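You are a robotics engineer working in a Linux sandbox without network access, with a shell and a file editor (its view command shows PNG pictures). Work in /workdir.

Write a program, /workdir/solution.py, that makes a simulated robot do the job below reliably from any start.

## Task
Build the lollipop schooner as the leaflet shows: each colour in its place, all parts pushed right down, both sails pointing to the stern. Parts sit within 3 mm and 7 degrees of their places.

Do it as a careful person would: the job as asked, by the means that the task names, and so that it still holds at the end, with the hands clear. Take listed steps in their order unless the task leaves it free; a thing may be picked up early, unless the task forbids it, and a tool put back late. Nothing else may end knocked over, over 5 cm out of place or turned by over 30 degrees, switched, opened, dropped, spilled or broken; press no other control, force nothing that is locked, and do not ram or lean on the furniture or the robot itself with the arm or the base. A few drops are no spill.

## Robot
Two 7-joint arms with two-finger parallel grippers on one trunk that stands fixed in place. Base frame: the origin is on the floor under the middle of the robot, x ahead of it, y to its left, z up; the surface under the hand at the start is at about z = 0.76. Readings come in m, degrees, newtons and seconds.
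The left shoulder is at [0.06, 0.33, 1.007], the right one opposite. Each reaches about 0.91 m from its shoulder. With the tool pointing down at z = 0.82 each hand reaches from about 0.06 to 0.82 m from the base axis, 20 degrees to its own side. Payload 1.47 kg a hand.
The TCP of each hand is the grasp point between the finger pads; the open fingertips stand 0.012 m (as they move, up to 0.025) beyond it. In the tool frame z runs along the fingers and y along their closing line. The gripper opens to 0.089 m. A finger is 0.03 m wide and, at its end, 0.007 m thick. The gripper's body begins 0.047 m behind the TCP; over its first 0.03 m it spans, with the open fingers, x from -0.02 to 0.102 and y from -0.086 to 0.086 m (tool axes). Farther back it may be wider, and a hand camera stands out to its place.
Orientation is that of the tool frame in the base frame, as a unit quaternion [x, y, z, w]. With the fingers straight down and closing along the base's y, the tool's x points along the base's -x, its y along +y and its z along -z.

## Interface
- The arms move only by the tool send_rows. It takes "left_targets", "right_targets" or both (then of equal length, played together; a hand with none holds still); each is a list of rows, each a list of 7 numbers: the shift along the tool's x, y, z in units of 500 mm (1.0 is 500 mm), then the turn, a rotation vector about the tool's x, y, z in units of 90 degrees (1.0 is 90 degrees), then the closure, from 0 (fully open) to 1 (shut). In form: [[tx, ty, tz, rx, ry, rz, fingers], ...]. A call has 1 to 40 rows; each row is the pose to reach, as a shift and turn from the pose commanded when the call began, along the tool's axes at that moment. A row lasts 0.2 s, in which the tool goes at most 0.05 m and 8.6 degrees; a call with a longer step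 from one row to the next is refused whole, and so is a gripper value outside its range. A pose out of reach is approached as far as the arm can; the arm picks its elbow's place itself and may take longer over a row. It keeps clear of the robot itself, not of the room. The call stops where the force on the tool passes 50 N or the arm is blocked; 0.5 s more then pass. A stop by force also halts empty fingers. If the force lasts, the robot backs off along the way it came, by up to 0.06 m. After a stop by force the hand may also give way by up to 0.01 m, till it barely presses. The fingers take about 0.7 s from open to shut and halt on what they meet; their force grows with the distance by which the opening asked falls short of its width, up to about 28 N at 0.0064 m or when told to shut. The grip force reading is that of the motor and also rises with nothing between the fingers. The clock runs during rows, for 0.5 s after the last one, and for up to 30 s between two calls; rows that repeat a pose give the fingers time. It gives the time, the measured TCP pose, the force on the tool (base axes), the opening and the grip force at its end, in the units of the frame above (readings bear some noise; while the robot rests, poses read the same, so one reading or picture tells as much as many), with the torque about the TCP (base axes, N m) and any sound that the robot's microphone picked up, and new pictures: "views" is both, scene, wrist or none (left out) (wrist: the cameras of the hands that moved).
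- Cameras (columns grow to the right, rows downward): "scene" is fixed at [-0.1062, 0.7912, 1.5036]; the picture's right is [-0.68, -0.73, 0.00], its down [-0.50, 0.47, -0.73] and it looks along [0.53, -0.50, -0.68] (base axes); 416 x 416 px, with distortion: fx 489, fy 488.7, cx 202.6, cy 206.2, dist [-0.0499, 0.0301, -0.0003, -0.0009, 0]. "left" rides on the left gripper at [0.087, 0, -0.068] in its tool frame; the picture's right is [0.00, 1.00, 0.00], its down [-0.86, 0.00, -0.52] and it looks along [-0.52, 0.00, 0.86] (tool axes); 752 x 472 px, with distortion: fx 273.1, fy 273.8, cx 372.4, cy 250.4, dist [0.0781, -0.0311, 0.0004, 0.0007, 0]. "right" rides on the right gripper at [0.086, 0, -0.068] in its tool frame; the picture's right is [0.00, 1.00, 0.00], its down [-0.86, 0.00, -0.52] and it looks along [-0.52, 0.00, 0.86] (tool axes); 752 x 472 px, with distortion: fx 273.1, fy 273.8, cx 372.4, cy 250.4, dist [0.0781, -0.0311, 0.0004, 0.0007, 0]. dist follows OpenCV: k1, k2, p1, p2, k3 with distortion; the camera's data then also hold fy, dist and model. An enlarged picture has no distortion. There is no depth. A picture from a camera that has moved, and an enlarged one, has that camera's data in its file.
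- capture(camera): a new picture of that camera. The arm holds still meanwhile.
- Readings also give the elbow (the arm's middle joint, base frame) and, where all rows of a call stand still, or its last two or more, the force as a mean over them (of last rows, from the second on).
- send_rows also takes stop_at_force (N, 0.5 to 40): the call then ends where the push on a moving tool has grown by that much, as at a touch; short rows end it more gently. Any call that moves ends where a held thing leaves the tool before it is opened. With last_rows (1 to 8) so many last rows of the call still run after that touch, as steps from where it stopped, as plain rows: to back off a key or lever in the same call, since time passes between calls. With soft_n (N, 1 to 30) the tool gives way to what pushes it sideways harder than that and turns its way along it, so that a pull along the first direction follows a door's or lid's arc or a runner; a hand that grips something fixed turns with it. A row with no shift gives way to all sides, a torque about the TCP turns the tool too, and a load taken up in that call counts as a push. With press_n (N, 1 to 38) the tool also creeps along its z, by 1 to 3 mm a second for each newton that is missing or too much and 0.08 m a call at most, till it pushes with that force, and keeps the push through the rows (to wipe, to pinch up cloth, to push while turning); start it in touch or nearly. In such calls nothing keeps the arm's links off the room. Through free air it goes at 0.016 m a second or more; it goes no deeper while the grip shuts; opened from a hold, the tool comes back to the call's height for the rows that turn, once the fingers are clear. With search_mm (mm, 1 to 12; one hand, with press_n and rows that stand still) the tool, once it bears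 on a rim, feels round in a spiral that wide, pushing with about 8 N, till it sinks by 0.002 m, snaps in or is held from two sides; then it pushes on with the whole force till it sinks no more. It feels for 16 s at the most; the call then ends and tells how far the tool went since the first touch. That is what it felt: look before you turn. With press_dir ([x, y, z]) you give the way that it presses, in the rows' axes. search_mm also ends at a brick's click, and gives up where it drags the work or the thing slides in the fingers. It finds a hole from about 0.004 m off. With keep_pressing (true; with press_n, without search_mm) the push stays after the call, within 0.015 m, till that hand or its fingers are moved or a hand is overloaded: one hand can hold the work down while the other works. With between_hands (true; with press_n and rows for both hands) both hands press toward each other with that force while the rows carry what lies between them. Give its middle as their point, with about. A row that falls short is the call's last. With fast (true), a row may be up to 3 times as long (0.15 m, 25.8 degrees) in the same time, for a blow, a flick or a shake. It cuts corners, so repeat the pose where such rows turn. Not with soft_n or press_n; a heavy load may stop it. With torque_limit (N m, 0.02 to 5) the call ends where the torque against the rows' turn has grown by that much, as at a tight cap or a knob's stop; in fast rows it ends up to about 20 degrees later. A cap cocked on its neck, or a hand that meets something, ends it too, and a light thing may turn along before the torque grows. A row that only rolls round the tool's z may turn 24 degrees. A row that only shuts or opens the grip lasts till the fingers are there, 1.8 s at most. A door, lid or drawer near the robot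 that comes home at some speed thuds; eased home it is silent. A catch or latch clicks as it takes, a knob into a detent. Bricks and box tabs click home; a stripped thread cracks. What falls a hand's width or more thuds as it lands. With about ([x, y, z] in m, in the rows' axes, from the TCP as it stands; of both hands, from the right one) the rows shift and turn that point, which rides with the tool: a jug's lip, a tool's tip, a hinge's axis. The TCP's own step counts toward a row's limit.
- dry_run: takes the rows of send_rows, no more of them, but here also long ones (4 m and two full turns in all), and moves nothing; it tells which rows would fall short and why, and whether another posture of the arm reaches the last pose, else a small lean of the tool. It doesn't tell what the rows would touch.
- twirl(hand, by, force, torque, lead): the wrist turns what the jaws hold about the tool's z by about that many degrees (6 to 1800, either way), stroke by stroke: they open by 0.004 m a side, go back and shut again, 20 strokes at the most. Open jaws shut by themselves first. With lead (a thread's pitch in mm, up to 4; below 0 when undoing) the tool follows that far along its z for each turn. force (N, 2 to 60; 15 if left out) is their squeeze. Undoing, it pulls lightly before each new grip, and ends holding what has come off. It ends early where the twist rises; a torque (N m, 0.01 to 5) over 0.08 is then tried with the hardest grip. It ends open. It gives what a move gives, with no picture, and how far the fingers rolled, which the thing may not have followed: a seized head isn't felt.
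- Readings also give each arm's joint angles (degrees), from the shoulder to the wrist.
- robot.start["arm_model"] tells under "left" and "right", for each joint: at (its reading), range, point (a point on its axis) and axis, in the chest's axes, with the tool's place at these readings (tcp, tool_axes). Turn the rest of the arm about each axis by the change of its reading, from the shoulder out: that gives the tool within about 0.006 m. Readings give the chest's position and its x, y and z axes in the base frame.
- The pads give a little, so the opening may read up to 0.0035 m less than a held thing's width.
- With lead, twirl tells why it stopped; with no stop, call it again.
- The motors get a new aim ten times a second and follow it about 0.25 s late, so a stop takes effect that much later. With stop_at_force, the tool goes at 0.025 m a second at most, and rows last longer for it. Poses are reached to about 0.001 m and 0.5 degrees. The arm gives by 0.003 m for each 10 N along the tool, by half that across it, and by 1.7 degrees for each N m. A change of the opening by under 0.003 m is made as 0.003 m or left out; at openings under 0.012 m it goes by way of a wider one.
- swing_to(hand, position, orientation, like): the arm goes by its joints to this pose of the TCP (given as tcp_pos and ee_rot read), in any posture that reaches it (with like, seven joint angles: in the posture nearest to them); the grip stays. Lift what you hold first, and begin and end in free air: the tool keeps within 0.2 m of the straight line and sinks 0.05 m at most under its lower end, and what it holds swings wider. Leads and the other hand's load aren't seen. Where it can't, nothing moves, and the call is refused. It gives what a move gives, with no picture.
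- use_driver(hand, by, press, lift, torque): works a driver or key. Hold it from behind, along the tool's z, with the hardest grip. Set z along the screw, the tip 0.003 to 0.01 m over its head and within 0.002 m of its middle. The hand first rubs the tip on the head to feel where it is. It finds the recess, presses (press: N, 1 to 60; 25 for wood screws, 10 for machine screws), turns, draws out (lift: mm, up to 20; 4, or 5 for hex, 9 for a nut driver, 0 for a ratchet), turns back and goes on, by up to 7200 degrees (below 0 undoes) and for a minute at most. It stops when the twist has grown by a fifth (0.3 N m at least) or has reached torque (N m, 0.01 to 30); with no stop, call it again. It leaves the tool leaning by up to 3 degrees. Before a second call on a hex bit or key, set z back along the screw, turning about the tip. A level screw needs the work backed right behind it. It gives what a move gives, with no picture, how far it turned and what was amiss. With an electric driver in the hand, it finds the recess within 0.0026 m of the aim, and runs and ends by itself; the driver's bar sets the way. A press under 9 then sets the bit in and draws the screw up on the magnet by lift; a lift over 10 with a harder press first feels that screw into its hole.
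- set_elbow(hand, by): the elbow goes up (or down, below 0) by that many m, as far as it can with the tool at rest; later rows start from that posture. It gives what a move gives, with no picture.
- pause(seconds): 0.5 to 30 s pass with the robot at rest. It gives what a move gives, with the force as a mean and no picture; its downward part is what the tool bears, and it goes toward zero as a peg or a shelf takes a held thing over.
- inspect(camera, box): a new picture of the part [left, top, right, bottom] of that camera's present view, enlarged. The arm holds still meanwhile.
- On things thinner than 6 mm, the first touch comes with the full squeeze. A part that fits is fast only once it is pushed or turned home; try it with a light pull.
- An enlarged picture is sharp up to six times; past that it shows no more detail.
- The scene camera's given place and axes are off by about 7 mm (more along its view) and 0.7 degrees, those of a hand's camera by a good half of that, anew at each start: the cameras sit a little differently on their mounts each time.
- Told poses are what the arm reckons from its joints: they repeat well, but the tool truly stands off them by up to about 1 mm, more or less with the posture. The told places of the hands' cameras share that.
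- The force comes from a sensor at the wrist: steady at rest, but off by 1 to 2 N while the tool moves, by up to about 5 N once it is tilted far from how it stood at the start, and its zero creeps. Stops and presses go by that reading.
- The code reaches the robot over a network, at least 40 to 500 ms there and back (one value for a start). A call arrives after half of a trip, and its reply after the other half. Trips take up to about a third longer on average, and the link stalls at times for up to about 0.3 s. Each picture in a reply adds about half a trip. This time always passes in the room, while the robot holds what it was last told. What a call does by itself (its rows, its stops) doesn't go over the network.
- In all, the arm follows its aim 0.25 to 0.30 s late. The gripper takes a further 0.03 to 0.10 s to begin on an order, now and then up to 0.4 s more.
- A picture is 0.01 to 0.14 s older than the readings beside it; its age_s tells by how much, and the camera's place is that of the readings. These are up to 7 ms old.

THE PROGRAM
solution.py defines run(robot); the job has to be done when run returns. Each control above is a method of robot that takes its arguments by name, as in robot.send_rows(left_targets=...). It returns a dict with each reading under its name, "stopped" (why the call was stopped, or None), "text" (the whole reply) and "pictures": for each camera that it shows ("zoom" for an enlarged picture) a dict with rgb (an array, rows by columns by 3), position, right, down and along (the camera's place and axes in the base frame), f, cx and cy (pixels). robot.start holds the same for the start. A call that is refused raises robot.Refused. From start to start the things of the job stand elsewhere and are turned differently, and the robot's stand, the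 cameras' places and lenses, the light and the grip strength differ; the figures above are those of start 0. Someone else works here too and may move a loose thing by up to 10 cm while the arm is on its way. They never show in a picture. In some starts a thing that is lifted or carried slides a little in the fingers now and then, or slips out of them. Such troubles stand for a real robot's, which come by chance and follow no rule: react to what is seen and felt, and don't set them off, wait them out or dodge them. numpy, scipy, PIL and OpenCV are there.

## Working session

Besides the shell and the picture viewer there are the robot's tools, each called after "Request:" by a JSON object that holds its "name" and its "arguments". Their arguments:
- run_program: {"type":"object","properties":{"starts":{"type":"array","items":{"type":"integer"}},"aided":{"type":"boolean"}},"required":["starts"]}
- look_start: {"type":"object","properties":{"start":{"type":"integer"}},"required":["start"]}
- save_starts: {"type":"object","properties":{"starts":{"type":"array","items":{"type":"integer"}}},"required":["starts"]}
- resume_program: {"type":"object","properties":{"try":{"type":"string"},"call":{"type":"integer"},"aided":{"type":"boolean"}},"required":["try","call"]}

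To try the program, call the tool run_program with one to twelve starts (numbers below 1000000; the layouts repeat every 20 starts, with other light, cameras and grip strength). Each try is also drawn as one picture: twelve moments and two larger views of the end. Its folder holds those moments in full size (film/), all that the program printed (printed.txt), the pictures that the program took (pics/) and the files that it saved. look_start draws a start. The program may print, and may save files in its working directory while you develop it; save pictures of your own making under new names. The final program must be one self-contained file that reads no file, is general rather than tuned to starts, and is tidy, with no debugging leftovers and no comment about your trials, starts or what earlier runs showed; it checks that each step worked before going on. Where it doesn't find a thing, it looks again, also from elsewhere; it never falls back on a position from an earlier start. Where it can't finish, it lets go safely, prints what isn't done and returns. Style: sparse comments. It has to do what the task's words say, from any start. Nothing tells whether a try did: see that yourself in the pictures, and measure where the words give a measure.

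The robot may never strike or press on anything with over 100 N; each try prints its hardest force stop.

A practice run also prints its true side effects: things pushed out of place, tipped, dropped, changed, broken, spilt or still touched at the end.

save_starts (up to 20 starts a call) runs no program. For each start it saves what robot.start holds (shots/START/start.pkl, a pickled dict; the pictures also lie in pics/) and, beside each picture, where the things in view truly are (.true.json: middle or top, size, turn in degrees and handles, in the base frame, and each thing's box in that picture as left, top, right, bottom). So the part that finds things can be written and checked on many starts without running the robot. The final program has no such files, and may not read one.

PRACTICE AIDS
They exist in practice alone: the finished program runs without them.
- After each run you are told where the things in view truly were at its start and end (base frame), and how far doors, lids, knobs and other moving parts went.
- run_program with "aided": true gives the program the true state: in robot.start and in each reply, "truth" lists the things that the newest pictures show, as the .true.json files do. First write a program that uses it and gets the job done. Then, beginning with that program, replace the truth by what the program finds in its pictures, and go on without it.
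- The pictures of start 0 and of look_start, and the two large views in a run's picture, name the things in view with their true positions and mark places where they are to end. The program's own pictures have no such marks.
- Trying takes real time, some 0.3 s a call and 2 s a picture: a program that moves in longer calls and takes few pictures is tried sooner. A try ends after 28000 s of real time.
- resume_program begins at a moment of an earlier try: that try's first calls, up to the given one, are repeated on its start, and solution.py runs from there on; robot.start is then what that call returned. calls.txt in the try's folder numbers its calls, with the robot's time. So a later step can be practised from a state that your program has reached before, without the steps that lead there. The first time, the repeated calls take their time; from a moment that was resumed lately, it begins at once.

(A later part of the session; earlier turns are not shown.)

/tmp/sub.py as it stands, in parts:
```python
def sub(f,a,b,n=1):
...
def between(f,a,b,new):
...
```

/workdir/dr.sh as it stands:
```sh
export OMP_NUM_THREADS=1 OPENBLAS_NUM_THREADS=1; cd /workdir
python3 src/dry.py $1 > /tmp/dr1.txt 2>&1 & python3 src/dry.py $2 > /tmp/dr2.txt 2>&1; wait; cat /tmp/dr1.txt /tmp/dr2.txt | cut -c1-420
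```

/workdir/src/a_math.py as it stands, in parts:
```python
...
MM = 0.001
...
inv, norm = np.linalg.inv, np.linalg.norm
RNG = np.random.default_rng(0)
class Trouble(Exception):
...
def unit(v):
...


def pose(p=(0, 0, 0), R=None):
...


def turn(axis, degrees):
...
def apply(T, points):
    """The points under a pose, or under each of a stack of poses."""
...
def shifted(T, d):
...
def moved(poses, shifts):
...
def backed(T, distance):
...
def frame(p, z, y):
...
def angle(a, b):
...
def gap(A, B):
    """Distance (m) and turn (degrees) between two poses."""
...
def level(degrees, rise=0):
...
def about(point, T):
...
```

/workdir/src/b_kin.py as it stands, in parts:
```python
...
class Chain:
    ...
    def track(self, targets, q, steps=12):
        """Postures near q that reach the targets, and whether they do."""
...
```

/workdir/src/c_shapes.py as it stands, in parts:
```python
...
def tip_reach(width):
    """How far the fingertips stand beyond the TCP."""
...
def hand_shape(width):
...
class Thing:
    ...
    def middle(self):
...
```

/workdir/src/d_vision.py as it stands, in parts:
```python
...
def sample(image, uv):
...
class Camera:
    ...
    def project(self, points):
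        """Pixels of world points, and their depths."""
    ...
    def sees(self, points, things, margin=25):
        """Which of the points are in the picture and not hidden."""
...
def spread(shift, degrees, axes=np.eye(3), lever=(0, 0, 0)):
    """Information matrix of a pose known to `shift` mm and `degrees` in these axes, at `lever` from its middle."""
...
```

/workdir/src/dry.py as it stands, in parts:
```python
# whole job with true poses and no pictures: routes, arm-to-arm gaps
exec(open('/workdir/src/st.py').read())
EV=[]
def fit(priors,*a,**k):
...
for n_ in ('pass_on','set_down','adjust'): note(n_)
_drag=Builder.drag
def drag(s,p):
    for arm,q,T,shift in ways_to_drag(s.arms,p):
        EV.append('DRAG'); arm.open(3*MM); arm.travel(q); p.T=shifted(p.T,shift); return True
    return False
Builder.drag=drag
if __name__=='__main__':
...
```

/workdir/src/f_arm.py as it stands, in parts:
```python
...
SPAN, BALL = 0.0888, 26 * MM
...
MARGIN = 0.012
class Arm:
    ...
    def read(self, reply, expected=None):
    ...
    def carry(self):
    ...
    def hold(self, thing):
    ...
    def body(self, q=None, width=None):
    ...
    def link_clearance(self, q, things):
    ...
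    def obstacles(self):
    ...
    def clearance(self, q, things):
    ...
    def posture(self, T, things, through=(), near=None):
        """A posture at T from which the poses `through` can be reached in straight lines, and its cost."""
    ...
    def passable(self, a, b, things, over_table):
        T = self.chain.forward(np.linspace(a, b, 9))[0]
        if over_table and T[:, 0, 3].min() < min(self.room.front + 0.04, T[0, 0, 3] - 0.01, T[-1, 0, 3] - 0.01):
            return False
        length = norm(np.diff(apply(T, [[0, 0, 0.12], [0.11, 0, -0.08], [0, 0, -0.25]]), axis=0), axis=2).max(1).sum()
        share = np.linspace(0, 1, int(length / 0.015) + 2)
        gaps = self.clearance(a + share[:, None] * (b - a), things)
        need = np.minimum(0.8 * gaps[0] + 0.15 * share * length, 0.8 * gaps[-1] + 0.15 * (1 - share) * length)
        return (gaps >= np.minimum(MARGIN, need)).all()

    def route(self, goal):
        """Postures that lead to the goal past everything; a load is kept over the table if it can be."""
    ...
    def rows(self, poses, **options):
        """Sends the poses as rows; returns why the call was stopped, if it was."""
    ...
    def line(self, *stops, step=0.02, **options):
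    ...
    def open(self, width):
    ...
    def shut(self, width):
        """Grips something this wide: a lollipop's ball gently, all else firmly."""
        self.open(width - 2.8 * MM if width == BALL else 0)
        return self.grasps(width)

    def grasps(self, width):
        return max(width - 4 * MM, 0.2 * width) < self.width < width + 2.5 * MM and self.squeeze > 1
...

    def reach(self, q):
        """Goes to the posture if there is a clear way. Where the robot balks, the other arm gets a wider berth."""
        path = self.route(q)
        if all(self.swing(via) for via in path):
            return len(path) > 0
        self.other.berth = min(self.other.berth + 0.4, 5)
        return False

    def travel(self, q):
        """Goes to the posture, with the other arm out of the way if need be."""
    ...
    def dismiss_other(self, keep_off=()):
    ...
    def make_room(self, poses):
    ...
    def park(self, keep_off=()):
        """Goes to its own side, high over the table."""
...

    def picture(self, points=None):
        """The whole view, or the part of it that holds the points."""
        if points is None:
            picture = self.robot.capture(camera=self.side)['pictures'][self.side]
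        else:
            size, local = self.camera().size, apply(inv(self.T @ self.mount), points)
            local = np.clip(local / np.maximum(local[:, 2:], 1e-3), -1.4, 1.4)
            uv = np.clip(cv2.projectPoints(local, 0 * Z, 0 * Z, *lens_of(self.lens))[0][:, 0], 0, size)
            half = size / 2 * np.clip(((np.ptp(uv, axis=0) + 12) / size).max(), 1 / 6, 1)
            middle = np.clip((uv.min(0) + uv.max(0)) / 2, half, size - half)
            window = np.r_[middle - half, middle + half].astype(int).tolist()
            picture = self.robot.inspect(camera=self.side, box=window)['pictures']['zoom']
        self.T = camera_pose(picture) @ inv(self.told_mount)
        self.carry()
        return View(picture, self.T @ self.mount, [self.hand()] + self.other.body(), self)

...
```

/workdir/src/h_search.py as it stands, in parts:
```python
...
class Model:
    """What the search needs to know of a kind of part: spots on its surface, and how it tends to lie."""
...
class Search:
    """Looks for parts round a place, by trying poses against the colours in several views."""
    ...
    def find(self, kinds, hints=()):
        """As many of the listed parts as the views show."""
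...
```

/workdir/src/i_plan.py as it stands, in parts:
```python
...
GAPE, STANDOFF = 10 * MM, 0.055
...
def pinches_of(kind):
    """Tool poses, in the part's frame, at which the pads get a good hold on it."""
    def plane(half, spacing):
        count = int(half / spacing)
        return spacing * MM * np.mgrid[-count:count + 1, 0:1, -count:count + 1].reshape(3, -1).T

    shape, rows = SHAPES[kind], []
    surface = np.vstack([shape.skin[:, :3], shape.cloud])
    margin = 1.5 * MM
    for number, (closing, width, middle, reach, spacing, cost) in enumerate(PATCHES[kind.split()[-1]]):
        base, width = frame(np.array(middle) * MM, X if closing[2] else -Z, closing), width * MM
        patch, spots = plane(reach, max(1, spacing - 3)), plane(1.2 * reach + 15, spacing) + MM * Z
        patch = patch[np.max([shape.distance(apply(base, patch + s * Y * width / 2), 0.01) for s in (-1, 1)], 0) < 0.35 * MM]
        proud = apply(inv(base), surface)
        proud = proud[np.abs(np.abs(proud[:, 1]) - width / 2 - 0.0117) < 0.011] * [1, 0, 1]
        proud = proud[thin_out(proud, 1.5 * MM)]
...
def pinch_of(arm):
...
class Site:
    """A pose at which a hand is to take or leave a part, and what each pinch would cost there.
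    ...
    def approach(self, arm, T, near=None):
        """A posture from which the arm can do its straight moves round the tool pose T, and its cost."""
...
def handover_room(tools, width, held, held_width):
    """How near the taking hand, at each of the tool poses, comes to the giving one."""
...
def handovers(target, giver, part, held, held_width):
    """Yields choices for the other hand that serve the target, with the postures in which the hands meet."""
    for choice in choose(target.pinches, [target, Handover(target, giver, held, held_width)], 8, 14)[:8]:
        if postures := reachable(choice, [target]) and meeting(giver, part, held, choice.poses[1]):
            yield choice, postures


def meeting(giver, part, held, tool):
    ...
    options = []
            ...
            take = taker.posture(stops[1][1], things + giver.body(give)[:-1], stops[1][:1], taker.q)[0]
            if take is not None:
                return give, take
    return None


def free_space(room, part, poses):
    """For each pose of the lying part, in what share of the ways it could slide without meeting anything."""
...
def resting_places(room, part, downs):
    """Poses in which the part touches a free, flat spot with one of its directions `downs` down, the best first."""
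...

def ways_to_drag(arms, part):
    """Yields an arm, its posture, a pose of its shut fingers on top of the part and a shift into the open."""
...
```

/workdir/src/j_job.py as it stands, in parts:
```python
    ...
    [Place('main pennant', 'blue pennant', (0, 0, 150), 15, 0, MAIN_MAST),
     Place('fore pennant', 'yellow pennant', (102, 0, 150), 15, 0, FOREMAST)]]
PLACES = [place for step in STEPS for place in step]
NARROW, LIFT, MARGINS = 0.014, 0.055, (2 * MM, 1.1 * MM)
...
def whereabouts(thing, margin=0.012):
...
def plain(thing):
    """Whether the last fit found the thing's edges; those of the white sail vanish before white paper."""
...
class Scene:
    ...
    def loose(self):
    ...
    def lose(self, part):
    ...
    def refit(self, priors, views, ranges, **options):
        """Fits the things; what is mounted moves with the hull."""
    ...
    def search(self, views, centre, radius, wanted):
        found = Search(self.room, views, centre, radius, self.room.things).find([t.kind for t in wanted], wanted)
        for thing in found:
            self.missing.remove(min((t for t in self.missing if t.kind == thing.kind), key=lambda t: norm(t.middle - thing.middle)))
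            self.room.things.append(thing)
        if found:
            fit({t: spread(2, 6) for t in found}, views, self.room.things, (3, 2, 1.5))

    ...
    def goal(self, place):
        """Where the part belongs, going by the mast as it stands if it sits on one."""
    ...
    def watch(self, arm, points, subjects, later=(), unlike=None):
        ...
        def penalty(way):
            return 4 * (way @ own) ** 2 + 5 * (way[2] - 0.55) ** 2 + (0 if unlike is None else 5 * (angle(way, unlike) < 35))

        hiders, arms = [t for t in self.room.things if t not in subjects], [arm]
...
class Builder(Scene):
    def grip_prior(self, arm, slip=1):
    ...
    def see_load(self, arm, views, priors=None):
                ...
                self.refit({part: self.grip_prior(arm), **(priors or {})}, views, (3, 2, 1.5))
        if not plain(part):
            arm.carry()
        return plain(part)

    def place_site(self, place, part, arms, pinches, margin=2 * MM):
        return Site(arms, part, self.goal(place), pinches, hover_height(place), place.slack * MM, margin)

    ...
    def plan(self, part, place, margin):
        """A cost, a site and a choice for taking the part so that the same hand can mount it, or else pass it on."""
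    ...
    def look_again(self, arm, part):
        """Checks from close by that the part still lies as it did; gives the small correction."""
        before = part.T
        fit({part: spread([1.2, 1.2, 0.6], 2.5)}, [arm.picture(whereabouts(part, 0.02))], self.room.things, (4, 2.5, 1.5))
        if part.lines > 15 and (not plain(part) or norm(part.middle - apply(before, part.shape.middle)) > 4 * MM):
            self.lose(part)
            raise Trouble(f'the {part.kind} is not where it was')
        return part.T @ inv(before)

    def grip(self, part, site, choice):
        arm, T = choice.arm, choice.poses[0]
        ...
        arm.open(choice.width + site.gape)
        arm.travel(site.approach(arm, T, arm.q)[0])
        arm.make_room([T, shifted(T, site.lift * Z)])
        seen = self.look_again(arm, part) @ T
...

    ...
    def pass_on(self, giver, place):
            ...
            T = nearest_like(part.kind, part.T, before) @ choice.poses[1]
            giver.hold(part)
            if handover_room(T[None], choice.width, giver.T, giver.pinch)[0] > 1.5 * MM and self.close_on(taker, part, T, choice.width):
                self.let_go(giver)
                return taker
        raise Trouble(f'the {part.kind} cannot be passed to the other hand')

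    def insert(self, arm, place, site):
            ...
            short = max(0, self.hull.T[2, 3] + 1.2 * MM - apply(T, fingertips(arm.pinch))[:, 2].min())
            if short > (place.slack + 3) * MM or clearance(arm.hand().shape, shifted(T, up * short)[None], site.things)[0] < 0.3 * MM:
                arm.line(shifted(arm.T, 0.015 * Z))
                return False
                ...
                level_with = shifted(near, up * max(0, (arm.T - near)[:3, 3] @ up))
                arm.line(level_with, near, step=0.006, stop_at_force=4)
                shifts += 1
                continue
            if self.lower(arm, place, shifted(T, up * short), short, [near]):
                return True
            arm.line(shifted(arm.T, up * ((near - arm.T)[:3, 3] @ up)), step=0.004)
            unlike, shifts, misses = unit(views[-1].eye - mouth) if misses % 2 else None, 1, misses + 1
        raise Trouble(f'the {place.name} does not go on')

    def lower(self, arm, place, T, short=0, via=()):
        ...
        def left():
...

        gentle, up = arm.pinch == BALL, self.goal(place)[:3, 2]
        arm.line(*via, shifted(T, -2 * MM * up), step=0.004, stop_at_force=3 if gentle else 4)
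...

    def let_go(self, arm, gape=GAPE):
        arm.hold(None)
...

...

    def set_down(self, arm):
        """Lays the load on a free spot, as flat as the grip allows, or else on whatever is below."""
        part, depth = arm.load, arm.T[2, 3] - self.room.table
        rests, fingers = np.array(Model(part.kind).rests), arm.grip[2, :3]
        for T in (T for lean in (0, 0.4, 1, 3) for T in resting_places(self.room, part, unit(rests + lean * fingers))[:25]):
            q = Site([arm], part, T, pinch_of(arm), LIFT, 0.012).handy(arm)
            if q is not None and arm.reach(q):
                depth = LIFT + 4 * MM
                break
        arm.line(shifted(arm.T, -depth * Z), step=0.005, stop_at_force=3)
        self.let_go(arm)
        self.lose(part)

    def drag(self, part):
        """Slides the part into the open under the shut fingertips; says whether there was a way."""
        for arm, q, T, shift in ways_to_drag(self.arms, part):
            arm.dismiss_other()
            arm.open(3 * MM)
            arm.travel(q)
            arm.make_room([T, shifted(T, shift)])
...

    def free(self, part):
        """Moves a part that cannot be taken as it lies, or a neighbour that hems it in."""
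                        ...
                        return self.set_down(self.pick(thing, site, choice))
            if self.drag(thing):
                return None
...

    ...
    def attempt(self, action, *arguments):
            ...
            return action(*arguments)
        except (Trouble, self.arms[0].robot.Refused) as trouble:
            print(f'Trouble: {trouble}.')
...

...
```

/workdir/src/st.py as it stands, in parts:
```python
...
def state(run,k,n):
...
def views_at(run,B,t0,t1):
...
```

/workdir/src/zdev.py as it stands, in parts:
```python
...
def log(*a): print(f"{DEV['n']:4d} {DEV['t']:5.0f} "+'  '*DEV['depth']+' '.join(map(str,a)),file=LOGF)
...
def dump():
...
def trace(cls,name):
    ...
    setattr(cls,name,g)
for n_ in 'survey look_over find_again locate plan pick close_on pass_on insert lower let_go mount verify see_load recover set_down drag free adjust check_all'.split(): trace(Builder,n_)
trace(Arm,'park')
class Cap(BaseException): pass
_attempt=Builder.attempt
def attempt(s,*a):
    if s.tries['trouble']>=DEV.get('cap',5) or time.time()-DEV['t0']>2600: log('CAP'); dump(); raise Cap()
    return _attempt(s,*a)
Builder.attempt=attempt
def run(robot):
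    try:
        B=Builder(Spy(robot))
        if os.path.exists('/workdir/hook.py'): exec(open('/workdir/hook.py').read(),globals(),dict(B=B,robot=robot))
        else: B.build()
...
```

```bash
cd /workdir; cat src/sub.py; cat > /tmp/e.py <<'E'
exec(open('/workdir/src/sub.py').read())
F,H,I,J='f_arm.py','h_search.py','i_plan.py','j_job.py'
sub(F,"""        need = np.minimum(0.8 * gaps[0] + 0.15 * share * length, 0.8 * gaps[-1] + 0.15 * (1 - share) * length)
""","""        first, last = gaps[[0, -1]] - 0.2 * np.abs(gaps[[0, -1]])
        need = np.minimum(first + 0.15 * share * length, last + 0.15 * (1 - share) * length)
""")
sub(F,"""        self.open(width - 2.8 * MM if width == BALL else 0)
        return""","""        self.open(width - 2.8 * MM if width == BALL else 0)
        if not self.grasps(width):
            self.rows([self.T] * 3)
        return""")
sub(F,'''    def reach(self, q):
        """Goes to the posture if there is a clear way. Where the robot balks, the other arm gets a wider berth."""
        path = self.route(q)
''','''    def back_out(self):
        """Leaves a tight spot by feel, in the direction with the most room; says whether it moved."""
        things = self.obstacles()
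        if self.clearance([self.q], things)[0] > 2 * MM:
            return False
        shifts = 0.05 * unit(np.vstack([Z, -self.T[:3, 2], Z + RNG.normal(size=(40, 3))]))
        poses = np.array([shifted(self.T, share * shift) for shift in shifts for share in (0.1, 0.25, 0.5, 0.75, 1)])
        Q, ok = self.chain.track(poses, np.tile(self.q, (len(poses), 1)))
        gaps = np.where(ok, self.clearance(Q, things), -1).reshape(len(shifts), -1)
        best = np.minimum(gaps, 5 * MM).sum(1).argmax()
        return gaps[best, -1] > 3 * MM and not self.line(shifted(self.T, shifts[best]), step=0.005, stop_at_force=5)

    def reach(self, q):
        """Goes to the posture if there is a clear way. Where the robot balks, the other arm gets a wider berth."""
        path = self.route(q)
        if not len(path) and self.back_out():
            path = self.route(q)
''')
sub(I,"    margin = 1.5 * MM\n    for number","    margin = (5 if shape.round else 1.5) * MM\n    for number")
sub(I,"""            if take is not None:
                return give, take
    return None
""","""            if take is not None and arms_apart(giver, give, stops[0], take, stops[1]):
                return give, take
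    return None


def arms_apart(giver, give, giving, take, taking):
    \"\"\"Whether each arm keeps off the other's hand while the taker closes in and the giver backs off.\"\"\"
    giver_at, giver_back = giver.chain.track(np.array(giving), [give] * 2)[0]
    taker_at, taker_back = giver.other.chain.track(np.array(taking), [take] * 2)[0]
    return all(min(giver.link_clearance([a], giver.other.body(b))[0], giver.other.link_clearance([b], giver.body(a))[0]) > MARGIN / 3
               for a, b in ((giver_at, taker_back), (giver_at, taker_at), (giver_back, taker_at)))
""")
sub(I,'''with the postures in which the hands meet."""
''','''with the postures in which the hands meet."""
    if 'lollipop' in part.kind:  # It breaks between two hands.
        return
''')
s=open('/workdir/src/'+I).read(); s=s[:s.index('def ways_to_drag')]+'''def tools_behind(part, way):
    """Poses of the shut fingers just behind the part, for a push along `way`, and their costs."""
    hand, centre, heights = hand_shape(0), apply(part.T, Model(part.kind).centre), apply(part.T, part.shape.corners)[:, 2]
    tools, costs = [], []
    for rise, aside, lean, yaw in itertools.product(np.arange(1, min(np.ptp(heights) / MM - 2, 24), 1.5), (0, 6, -6), (0, 20), range(0, 360, 90)):
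        tip = frame(np.r_[centre[:2], heights.min() + (rise + lean / 8) * MM], -Z, way) @ turn(X, lean)
        tools.append(tip @ pose([aside * MM, 0, -tip_reach(0)]) @ turn(Z, yaw))
        costs.append(rise / 12 + abs(aside) / 10 + lean / 60 + (yaw % 180) / 200)
    k = clearance(hand, np.array(tools), [part], MM) <= 0
    tools, back = np.array(tools)[k], np.zeros((k.sum(), 1))
    for step in (part.shape.radius + 0.03) / 2 ** np.arange(1, 8):
        back += step * (clearance(hand, moved(tools, -(back + step) * way), [part], 3 * MM) < 2 * MM)[:, None]
    return moved(tools, -(back + step) * way), np.array(costs)[k]


def ways_to_push(arms, part):
    """Yields an arm, its posture, a pose of its shut fingers behind the part and a shift that takes it into the open."""
    room, others = arms[0].room, [t for t in arms[0].room.things if t is not part]
    shifts = np.array([d * level(a) for d in (0.012, 0.02, 0.032) for a in range(0, 360, 20)])
    here = np.tile(part.T, (len(shifts), 1, 1))
    clear = np.all([room.clearance(part.shape, moved(here, s * shifts + 3 * MM * Z), others, MM) > 0 for s in (0.3, 0.6, 1)], 0)
    clear &= part.middle[0] + shifts[:, 0] > room.front + 0.015
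    merit = free_space(room, part, moved(here, shifts)) - 3 * norm(shifts, axis=1) + RNG.normal(0, 0.03, len(shifts))
    for shift in shifts[clear][np.argsort(-merit[clear])]:
        tools, costs = tools_behind(part, unit(shift))
        shift = shift + 3 * MM * unit(shift)
        gaps = np.min([room.clearance(hand_shape(0), moved(tools, d), others, 4 * MM) for d in (0 * Z, shift / 2, shift, 0.025 * Z, 0.05 * Z)], 0)
        k = gaps > 1.5 * MM
        for T in tools[k][np.argsort((costs - gaps / (4 * MM))[k])][:20]:
            through = [T, shifted(T, shift)]
            options = [(*arm.posture(shifted(T, 0.05 * Z), others + [arm.foot, arm.other.realm], through, arm.q), arm) for arm in arms]
            q, _, arm = min(options, key=lambda o: o[1])
            if q is not None:
                yield arm, q, T, shift
'''
open('/workdir/src/'+I,'w').write(s)
between(J,"    def drag(self, part):","    def free(self, part):",'''    def push(self, part):
        """Pushes the part into the open with the shut fingers; says whether there was a way."""
        for arm, q, T, shift in ways_to_push(self.arms, part):
            arm.dismiss_other()
            arm.open(0)
            arm.travel(q)
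            arm.make_room([T, shifted(T, shift)])
            T = shifted(T, (self.look_again(arm, part) @ T - T)[:3, 3] * [1, 1, 0])
            if arm.line(shifted(T, 0.045 * Z), T, step=0.004, stop_at_force=2.5):
                arm.line(shifted(arm.T, 1.5 * MM * Z))
            if gap(arm.T, T)[0] < 5 * MM:
                arm.line(shifted(arm.T, shift), step=0.003, stop_at_force=4)
            arm.line(shifted(arm.T, -2 * MM * unit(shift)), shifted(arm.T, 0.05 * Z), step=0.01)
            self.lose(part)
            return True
        return False

''')
sub(J,"if self.drag(thing):","if self.push(thing):")
between(J,"    def set_down(self, arm):","    def push(self, part):",'''    def set_down(self, arm):
        """Lays the load on a free spot, as flat as the grip allows and handy for its place, or else on whatever is below."""
        part, depth = arm.load, arm.T[2, 3] - self.room.table
        place = next(p for p in PLACES if p.kind == part.kind and p not in self.mounted)
        rests, fingers = np.array(Model(part.kind).rests), arm.grip[2, :3]
        spots = (T for lean in (0, 0.4, 1, 3) for T in resting_places(self.room, part, unit(rests + lean * fingers))[:25])
        options = ((T, Site([arm], part, T, pinch_of(arm), LIFT, 0.012).handy(arm)) for T in spots)
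        for k, (T, q) in enumerate(o for o in options if o[1] is not None):
            part.T = T
            handy = k > 5 or self.plan(part, place, MARGINS[0])
            arm.carry()
            if handy and arm.reach(q):
                depth = LIFT + 4 * MM
                break
        arm.line(shifted(arm.T, -depth * Z), step=0.005, stop_at_force=3)
        self.let_go(arm)
        self.lose(part)

''')
sub(J,"        arm.travel(site.approach(arm, T, arm.q)[0])\n","        q = site.approach(arm, T, arm.q)[0]\n        arm.travel(site.approach(arm, T)[0] if q is None else q)\n")
sub(J,"""        if found:
            fit({t: spread(2, 6) for t in found}""","""        for thing in found:
            if upside_down(thing, views, self.room.things):
                thing.T = thing.T @ about(10.5 * MM * Z, turn(X, 180))
        if found:
            fit({t: spread(2, 6) for t in found}""")
sub(J,"""        before = part.T
        fit({part: spread([1.2, 1.2, 0.6], 2.5)}, [arm.picture(whereabouts(part, 0.02))], self.room.things, (4, 2.5, 1.5))
        if part.lines > 15 and (not plain(part) or norm(part.middle - apply(before, part.shape.middle)) > 4 * MM):
""","""        before, views = part.T, [arm.picture(whereabouts(part, 0.02))]
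        fit({part: spread([1.2, 1.2, 0.6], 2.5)}, views, self.room.things, (4, 2.5, 1.5))
        if upside_down(part, views, self.room.things):
            part.T = part.T @ about(10.5 * MM * Z, turn(X, 180))
            raise Trouble(f'the {part.kind} is the other way up')
        if part.lines > 15 and (not plain(part) or norm(part.middle - apply(before, part.shape.middle)) > 4 * MM):
""")
sub(J,"""        if upside_down(part, views, self.room.things):
            part.T = part.T @ about(10.5 * MM * Z, turn(X, 180))
            raise Trouble(f'the {part.kind} is the other way up')
        if part.lines > 15 and (not plain(part) or norm(part.middle - apply(before, part.shape.middle)) > 4 * MM):
            self.lose(part)
            raise Trouble(f'the {part.kind} is not where it was')
""","""        if part.lines > 15 and (not plain(part) or norm(part.middle - apply(before, part.shape.middle)) > 4 * MM):
            self.lose(part)
            raise Trouble(f'the {part.kind} is not where it was')
        if turn_over(part, views, self.room.things):
            raise Trouble(f'the {part.kind} is the other way up')
""")
sub(J,"""            if upside_down(thing, views, self.room.things):
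                thing.T = thing.T @ about(10.5 * MM * Z, turn(X, 180))
""","""            turn_over(thing, views, self.room.things)
""")
open('/workdir/src/'+H,'a').write('''

def turn_over(thing, views, scene):
    """A pennant has nearly the same outline either way up: turns it over if the dark hole shows at its other end."""
    if 'pennant' not in thing.kind:
        return False
    ring, others, doubt = np.array([level(a) for a in range(0, 360, 30)]), [t for t in scene if t is not thing], 0
    for view, (z, outward) in itertools.product(views, ((0, -1), (21, 1))):
        points = apply(thing.T, MM * np.vstack([r * ring + z * Z for r in (1, 2.6, 5.3)]))
        facing = outward * thing.T[:3, 2] @ unit(view.eye - points[0])
        if facing > 0.35 and view.sees(points, others, 3).all():
            light = np.log(sample(view.rgb, view.project(points)[0]).sum(1) + 30).reshape(3, -1).mean(1)
            doubt += outward * facing * (np.clip(light[2] - light[:2].mean(), 0, 0.4) - 0.17)
    if doubt > 0.09:
        thing.T = thing.T @ about(10.5 * MM * Z, turn(X, 180))
    return doubt > 0.09
''')
sub(J,"""            return 4 * (way @ own) ** 2 + 5 * (way[2] - 0.55) ** 2 + (0 if unlike is None else 5 * (angle(way, unlike) < 35))
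""","""            slant = 5 * (way[2] - 0.55) ** 2
            return slant + (4 * (way @ own) ** 2 if unlike is None else 2 * (way @ own) ** 2 + 5 * (way @ unlike) ** 4)
""")
sub(J,"""                arm.line(level_with, near, step=0.006, stop_at_force=4)
                shifts += 1
""","""                arm.line(level_with, near, step=0.006, stop_at_force=4)
                unlike = unit(views[-1].eye - mouth) if arm.pinch == BALL and not shifts else None
                shifts += 1
""")
sub(J,"unlike, shifts, misses = unit(views[-1].eye - mouth) if misses % 2 else None, 1, misses + 1","unlike, shifts, misses = unit(views[-1].eye - mouth), 1, misses + 1")
between(J,"        gentle, up = arm.pinch == BALL","    def let_go(self",'''        def at_mouth():
            return left() + short > (place.travel - 4) * MM

        def push_home(force):
            if left() > 1 * MM:
                arm.line(shifted(arm.T, -up * (left() + 2 * MM)), step=0.003, stop_at_force=force, soft_n=2.5)

        firm, up = arm.pinch != BALL, self.goal(place)[:3, 2]
        arm.line(*via, shifted(T, -2 * MM * up), step=0.004, stop_at_force=4 if firm else 3)
        if firm and left() + short < (place.travel + 3) * MM:
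            push_home(9)
            if at_mouth():
                arm.rows([arm.T] * 3, press_n=8, search_mm=4, press_dir=(-up @ arm.T[:3, :3]).tolist())
                push_home(9)
        elif not at_mouth():
            push_home(5)
        return left() < 2.5 * MM and arm.grasps(arm.pinch)

''')
sub(J,"except (Trouble, self.arms[0].robot.Refused) as trouble:","except Exception as trouble:")
sub('zdev.py','set_down drag free','set_down push free')
sub('zdev.py',"""    return _attempt(s,*a)
""","""    def guarded(*b):
        try: return a[0](*b)
        except Trouble: raise
        except Exception: log('CRASH',traceback.format_exc()); dump(); raise
    return _attempt(s,guarded,*a[1:])
""")
sub('zdev.py',"trace(Arm,'park')","trace(Arm,'park')\n_shut=Arm.shut\ndef shut(s,w):\n    r=_shut(s,w)\n    if not r: log('SHUT',s.width,s.squeeze)\n    return r\nArm.shut=shut\n_bo=Arm.back_out\ndef back_out(s):\n    r=_bo(s); log('BACKOUT',s.side,r); return r\nArm.back_out=back_out")
sub('dry.py',"_drag=Builder.drag\n","")
sub('dry.py',"ways_to_drag","ways_to_push"); sub('dry.py',"Builder.drag=drag","Builder.push=drag"); sub('dry.py',"arm.open(3*MM)","arm.open(0)")
sub('dry.py',"def picture(s","def turn_over(*a): return False\ndef picture(s")
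E
python3 /tmp/e.py; ./build.sh; grep -n 'def frame' -A8 src/a_math.py; export OMP_NUM_THREADS=1 OPENBLAS_NUM_THREADS=1; cat > /tmp/a.py <<'E'
exec(open('/workdir/src/st.py').read())
B=state('023_start23',506,23); p=[t for t in B.loose() if 'yellow' in t.kind][0]
print(p.T[:3]*1e3)
for k in range(3):
    t0=time.time(); arm,q,T,shift=next(ways_to_push(B.arms,p)); print(arm.side,apply(T,tip_reach(0)*Z)*1e3,T[:3,2],T[:3,1],shift*1e3,time.time()-t0)
B=state('023_start26',115,26); B.arms[0].robot.B=B
for a in B.arms: t0=time.time(); print(a.side,a.park(),time.time()-t0)
B=state('023_start26',115,26)
for a in B.arms[::-1]: t0=time.time(); print(a.side,a.park(),time.time()-t0)
E
python3 /tmp/a.py
```

```text
def sub(f,a,b,n=1):
    s=open('/workdir/src/'+f).read(); assert s.count(a)>=1,(f,a); open('/workdir/src/'+f,'w').write(s.replace(a,b) if n==0 else s.replace(a,b,n))
def between(f,a,b,new):
    s=open('/workdir/src/'+f).read(); i=s.index(a); j=s.index(b,i+1) if b else len(s); open('/workdir/src/'+f,'w').write(s[:i]+new+s[j:])
65:def frame(p, z, y):
66-    z = unit(z)
67-    y = unit(y - z * np.dot(y, z))
68-    return pose(p, np.column_stack([np.cross(y, z), y, z]))
69-
70-
71-def rotvec(R):
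72-    return Rotation.from_matrix(R).as_rotvec()
73-
[[ 990.   140.3  -12.7  474.1]
 [   7.8   36.   999.3  652.6]
 [ 140.6 -989.5   34.6  766.7]]
left [460.7 646.3 771.2] [ 0.  0. -1.] [0.5 0.9 0. ] [11.5 19.9  0. ] 0.6770939826965332
left [466.9 643.6 771.2] [ 0.  0. -1.] [0.2 1.  0. ] [ 2.6 14.8  0. ] 0.2806391716003418
left [466.9 643.6 771.2] [ 0.  0. -1.] [0.2 1.  0. ] [ 4.  22.7  0. ] 0.28366661071777344
left True 0.10158371925354004
right True 0.05928611755371094
right True 1.5113499164581299
left True 0.06013059616088867
```

```bash
cd /workdir; export OMP_NUM_THREADS=1 OPENBLAS_NUM_THREADS=1; cat > /tmp/a.py <<'E'
exec(open('/workdir/src/st.py').read())
run='023_start23'
B=state(run,506,23); p=[t for t in B.loose() if 'yellow' in t.kind][0]
B.room.things.remove(p)
for t0,t1 in ((1223,1240),(1385,1400),(816,831),(843,858)):
    V=[view(B,q,0) for t,f,q in views_at(run,B,t0,t1)]
    t=Search(B.room,V,np.array([.456,.662,.785]) if t0!=1385 else np.array([.471,.458,.785]),0.155,B.room.things).find(['yellow pennant'])[0]
    a=angle(t.T[:3,2],Z); z=t.T[:3,2].copy(); r=turn_over(t,V,B.room.things); print(len(V),round(a),z,r,round(angle(t.T[:3,2],Z)),turn_over(t,V,B.room.things))
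    t.T=t.T@about(10.5*MM*Z,turn(X,180)); print('  flipped ->',turn_over(t,V,B.room.things))
    if t0>1000:
        V=[view(B,q,0) for t,f,q in views_at(run,B,t1+1,t1+14)][:1]; fit({t:spread([1.2,1.2,.6],2.5)},V,B.room.things,(4,2.5,1.5)); print('  close',turn_over(t,V,B.room.things)); t.T=t.T@about(10.5*MM*Z,turn(X,180)); print('  flipped ->',turn_over(t,V,B.room.things))
E
python3 /tmp/a.py; bash dr.sh "27 28 29" "30 31 33"
```

```text
4 19 [-0.3 -0.   0.9] True 161 False
  flipped -> True
  close False
  flipped -> True
4 22 [ 0.4 -0.1  0.9] True 158 False
  flipped -> True
  close False
  flipped -> True
4 90 [ 0. -1.  0.] False 90 False
  flipped -> False
4 81 [-0.  -1.   0.2] True 99 False
  flipped -> True
27 13 calls 274 sim 461 cpu 113 PASS_ON
28 13 calls 292 sim 490 cpu 110 SET_DOWN SET_DOWN
29 13 calls 286 sim 479 cpu 134 PASS_ON SET_DOWN
30 13 calls 276 sim 468 cpu 101 PASS_ON gap27@reac SET_DOWN
31 13 calls 276 sim 469 cpu 95 PASS_ON SET_DOWN
33 13 calls 260 sim 444 cpu 74 PASS_ON
```

```bash
cd /workdir; cat > /tmp/e.py <<'E'
exec(open('/workdir/src/sub.py').read())
F,H,I,J='f_arm.py','h_search.py','i_plan.py','j_job.py'
sub(H,"doubt > 0.09","doubt > 0.05",0)
sub(J,"""        if not plain(part):
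            arm.carry()
        return plain(part)
""","""        if not plain(part):
            arm.carry()
        elif turn_over(part, views, self.room.things):
            self.refit({part: self.grip_prior(arm)}, views, (3, 2, 1.5))
        return plain(part)
""")
sub(J,"""            giver.hold(part)
            if handover_room(""","""            giver.hold(part)
            if np.greater(gap(backed(T, STANDOFF), taker.T), (0.035, 20)).any():
                continue
            if handover_room(""")
sub(J,"""            if short > (place.slack + 3) * MM or clearance(arm.hand().shape, shifted(T, up * short)[None], site.things)[0] < 0.3 * MM:
""","""            room = clearance(arm.hand().shape, shifted(T, up * short)[None], site.things)[0]
            if short > (place.slack + 3) * MM or room < 0.3 * MM or gap(arm.T, T)[1] > 20:
""")
E
python3 /tmp/e.py; ./build.sh src/zdev.py
```

```text
(no output)
```

Request:
{"name": "run_program", "arguments": {"starts": [23,26,35,28], "aided": true}}

```text
start 23: the program ran to its end; ended at 901 s after 529 calls; force stops 0; side effects: none; picture: runs/027_start23/film.png
truly, at the start (base frame, m): boat hull middle [0.514, 0.2, 0.789], turned -95.0 degrees; mast middle [0.385, 0.534, 0.867], turned -92.0 degrees; red sail middle [0.527, 0.441, 0.817], turned -92.0 degrees; yellow pennant middle [0.46, 0.664, 0.765], turned 0.0 degrees; mast middle [0.382, 0.459, 0.867], turned -92.0 degrees; white sail middle [0.462, 0.453, 0.817], turned -92.0 degrees; blue pennant middle [0.479, 0.604, 0.779], turned -24.0 degrees; red lollipop middle [0.492, 0.062, 0.773], turned 51.0 degrees; teal lollipop middle [0.617, -0.105, 0.769], turned -38.0 degrees; teal lollipop middle [0.497, -0.209, 0.782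], turned 4.0 degrees; red lollipop middle [0.562, -0.125, 0.791], turned 85.0 degrees; white cabin middle [0.366, -0.007, 0.786], turned -136.0 degrees; small lifebuoy middle [0.367, -0.214, 0.775], turned 69.0 degrees; red rudder middle [0.468, -0.057, 0.775], turned -32.0 degrees; rigging board middle [0.454, 0.511, 0.782], turned -92.0 degrees; striped menu card middle [0.694, 0.556, 0.802], turned -55.0 degrees
truly, at the end (base frame, m): boat hull middle [0.517, 0.201, 0.789], turned -93.0 degrees; mast middle [0.519, 0.227, 0.881], turned 173.0 degrees; red sail middle [0.514, 0.157, 0.904], turned -92.0 degrees; yellow pennant middle [0.513, 0.143, 0.97], turned -90.0 degrees; mast middle [0.513, 0.125, 0.881], turned 119.0 degrees; white sail middle [0.521, 0.27, 0.904], turned -94.0 degrees; blue pennant middle [0.52, 0.246, 0.969], turned -93.0 degrees; red lollipop middle [0.48, 0.159, 0.825], turned -46.0 degrees; teal lollipop middle [0.548, 0.154, 0.825], turned 51.0 degrees; teal lollipop middle [0.485, 0.205, 0.825], turned 103.0 degrees; red lollipop middle [0.55, 0.202, 0.825], turned 36.0 degrees; white cabin middle [0.521, 0.283, 0.827], turned 87.0 degrees; small lifebuoy middle [0.521, 0.284, 0.842], turned 177.0 degrees; red rudder middle [0.525, 0.35, 0.799], turned -93.0 degrees; side plate middle [0.43, -0.54, 0.77], turned -90.0 degrees; rigging board middle [0.454, 0.511, 0.782], turned -92.0 degrees
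The schooner is built.
calls 529 time 901 real 926 cpu 152

start 26: the program ran to its end; ended at 1140 s after 539 calls; force stops 0; side effects: none; picture: runs/027_start26/film.png
truly, at the start (base frame, m): boat hull middle [0.454, 0.104, 0.789], turned -173.0 degrees; mast middle [0.38, 0.364, 0.867], turned -86.0 degrees; red sail middle [0.531, 0.287, 0.817], turned -86.0 degrees; yellow pennant middle [0.423, 0.371, 0.779], turned 81.0 degrees; mast middle [0.385, 0.29, 0.867], turned -86.0 degrees; white sail middle [0.465, 0.292, 0.817], turned -86.0 degrees; blue pennant middle [0.407, 0.468, 0.779], turned 76.0 degrees; red lollipop middle [0.493, -0.161, 0.782], turned 178.0 degrees; teal lollipop middle [0.496, -0.244, 0.782], turned -164.0 degrees; teal lollipop middle [0.574, -0.356, 0.782], turned 161.0 degrees; red lollipop middle [0.536, -0.294, 0.811], turned -90.0 degrees; white cabin middle [0.346, -0.367, 0.786], turned -22.0 degrees; small lifebuoy middle [0.37, -0.169, 0.775], turned 61.0 degrees; red rudder middle [0.575, -0.264, 0.775], turned 138.0 degrees; rigging board middle [0.452, 0.349, 0.782], turned -86.0 degrees; lollipop board middle [0.462, -0.265, 0.785], turned -90.0 degrees
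truly, at the end (base frame, m): boat hull middle [0.454, 0.104, 0.789], turned -173.0 degrees; mast middle [0.48, 0.107, 0.881], turned -130.0 degrees; red sail middle [0.412, 0.098, 0.904], turned -173.0 degrees; yellow pennant middle [0.399, 0.097, 0.969], turned -173.0 degrees; mast middle [0.38, 0.094, 0.881], turned -116.0 degrees; white sail middle [0.522, 0.112, 0.904], turned -173.0 degrees; blue pennant middle [0.498, 0.109, 0.97], turned -172.0 degrees; red lollipop middle [0.405, 0.13, 0.825], turned 70.0 degrees; teal lollipop middle [0.454, 0.137, 0.825], turned 72.0 degrees; teal lollipop middle [0.414, 0.066, 0.825], turned 168.0 degrees; red lollipop middle [0.461, 0.071, 0.825], turned -91.0 degrees; white cabin middle [0.536, 0.115, 0.827], turned -172.0 degrees; small lifebuoy middle [0.536, 0.115, 0.842], turned 97.0 degrees; red rudder middle [0.603, 0.123, 0.799], turned -173.0 degrees; rigging board middle [0.452, 0.349, 0.782], turned -86.0 degrees; side plate middle [0.43, -0.69, 0.77], turned -90.0 degrees
Trouble: the rudder did not come along.
Trouble: the rudder did not come along.
Trouble: the aft starboard lollipop does not go on.
The schooner is built.
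calls 539 time 1140 real 1166 cpu 230

start 35: the program ran to its end; ended at 1222 s after 668 calls; force stops 0; side effects: none; picture: runs/027_start35/film.png
truly, at the start (base frame, m): boat hull middle [0.475, 0.145, 0.789], turned -95.0 degrees; mast middle [0.435, 0.488, 0.867], turned -88.0 degrees; red sail middle [0.583, 0.405, 0.817], turned -88.0 degrees; yellow pennant middle [0.544, 0.529, 0.779], turned -113.0 degrees; mast middle [0.438, 0.413, 0.867], turned -88.0 degrees; white sail middle [0.518, 0.413, 0.817], turned -88.0 degrees; blue pennant middle [0.415, 0.379, 0.779], turned -176.0 degrees; red lollipop middle [0.669, -0.127, 0.769], turned -155.0 degrees; teal lollipop middle [0.647, -0.189, 0.774], turned -86.0 degrees; teal lollipop middle [0.662, -0.309, 0.773], turned 130.0 degrees; red lollipop middle [0.52, -0.203, 0.778], turned -138.0 degrees; white cabin middle [0.526, -0.104, 0.786], turned 42.0 degrees; small lifebuoy middle [0.387, -0.157, 0.773], turned -30.0 degrees; red rudder middle [0.527, -0.263, 0.775], turned 25.0 degrees; lollipop board middle [0.512, -0.165, 0.785], turned -90.0 degrees; rigging board middle [0.506, 0.47, 0.782], turned -88.0 degrees
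truly, at the end (base frame, m): boat hull middle [0.475, 0.145, 0.789], turned -95.0 degrees; mast middle [0.477, 0.172, 0.881], turned -136.0 degrees; red sail middle [0.472, 0.103, 0.904], turned -96.0 degrees; yellow pennant middle [0.469, 0.09, 0.969], turned -94.0 degrees; mast middle [0.468, 0.071, 0.881], turned -128.0 degrees; white sail middle [0.481, 0.214, 0.904], turned -95.0 degrees; blue pennant middle [0.479, 0.19, 0.97], turned -95.0 degrees; red lollipop middle [0.508, 0.146, 0.825], turned 66.0 degrees; teal lollipop middle [0.505, 0.097, 0.825], turned -168.0 degrees; teal lollipop middle [0.441, 0.152, 0.825], turned 131.0 degrees; red lollipop middle [0.439, 0.103, 0.825], turned -15.0 degrees; white cabin middle [0.482, 0.227, 0.827], turned 85.0 degrees; small lifebuoy middle [0.482, 0.227, 0.842], turned 175.0 degrees; red rudder middle [0.487, 0.294, 0.799], turned -95.0 degrees; rigging board middle [0.506, 0.47, 0.782], turned -88.0 degrees; side plate middle [0.48, -0.59, 0.77], turned -90.0 degrees
Trouble: the yellow pennant cannot be passed to the other hand.
Trouble: no way to hold the yellow pennant for its place.
The schooner is built.
calls 668 time 1222 real 1283 cpu 194

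start 28: the program ran to its end; ended at 1020 s after 536 calls; force stops 0; side effects: none; picture: runs/027_start28/film.png
truly, at the start (base frame, m): boat hull middle [0.64, 0.055, 0.789], turned 97.0 degrees; mast middle [0.592, 0.385, 0.867], turned -90.0 degrees; red sail middle [0.737, 0.298, 0.817], turned -90.0 degrees; yellow pennant middle [0.674, 0.51, 0.77], turned -3.0 degrees; mast middle [0.592, 0.31, 0.867], turned -90.0 degrees; white sail middle [0.672, 0.308, 0.817], turned -90.0 degrees; blue pennant middle [0.557, 0.433, 0.779], turned -153.0 degrees; red lollipop middle [0.79, -0.123, 0.769], turned 21.0 degrees; teal lollipop middle [0.781, -0.238, 0.782], turned -3.0 degrees; teal lollipop middle [0.751, -0.432, 0.769], turned 116.0 degrees; red lollipop middle [0.763, -0.347, 0.792], turned 97.0 degrees; white cabin middle [0.648, -0.303, 0.786], turned 150.0 degrees; small lifebuoy middle [0.569, -0.314, 0.775], turned -31.0 degrees; red rudder middle [0.551, -0.378, 0.789], turned 97.0 degrees
truly, at the end (base frame, m): boat hull middle [0.639, 0.059, 0.789], turned 96.0 degrees; mast middle [0.642, 0.032, 0.881], turned -118.0 degrees; red sail middle [0.635, 0.102, 0.904], turned 95.0 degrees; yellow pennant middle [0.633, 0.116, 0.97], turned 94.0 degrees; mast middle [0.632, 0.134, 0.881], turned -106.0 degrees; white sail middle [0.646, -0.011, 0.903], turned 96.0 degrees; blue pennant middle [0.644, 0.013, 0.97], turned 95.0 degrees; red lollipop middle [0.667, 0.107, 0.825], turned 99.0 degrees; teal lollipop middle [0.672, 0.058, 0.825], turned -57.0 degrees; teal lollipop middle [0.602, 0.1, 0.825], turned -144.0 degrees; red lollipop middle [0.606, 0.051, 0.825], turned -159.0 degrees; white cabin middle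 [0.647, -0.024, 0.827], turned 96.0 degrees; small lifebuoy middle [0.647, -0.024, 0.842], turned -84.0 degrees; red rudder middle [0.655, -0.09, 0.799], turned 98.0 degrees
Trouble: the red lollipop cannot be passed to the other hand.
The schooner is built.
calls 536 time 1020 real 1096 cpu 200
```

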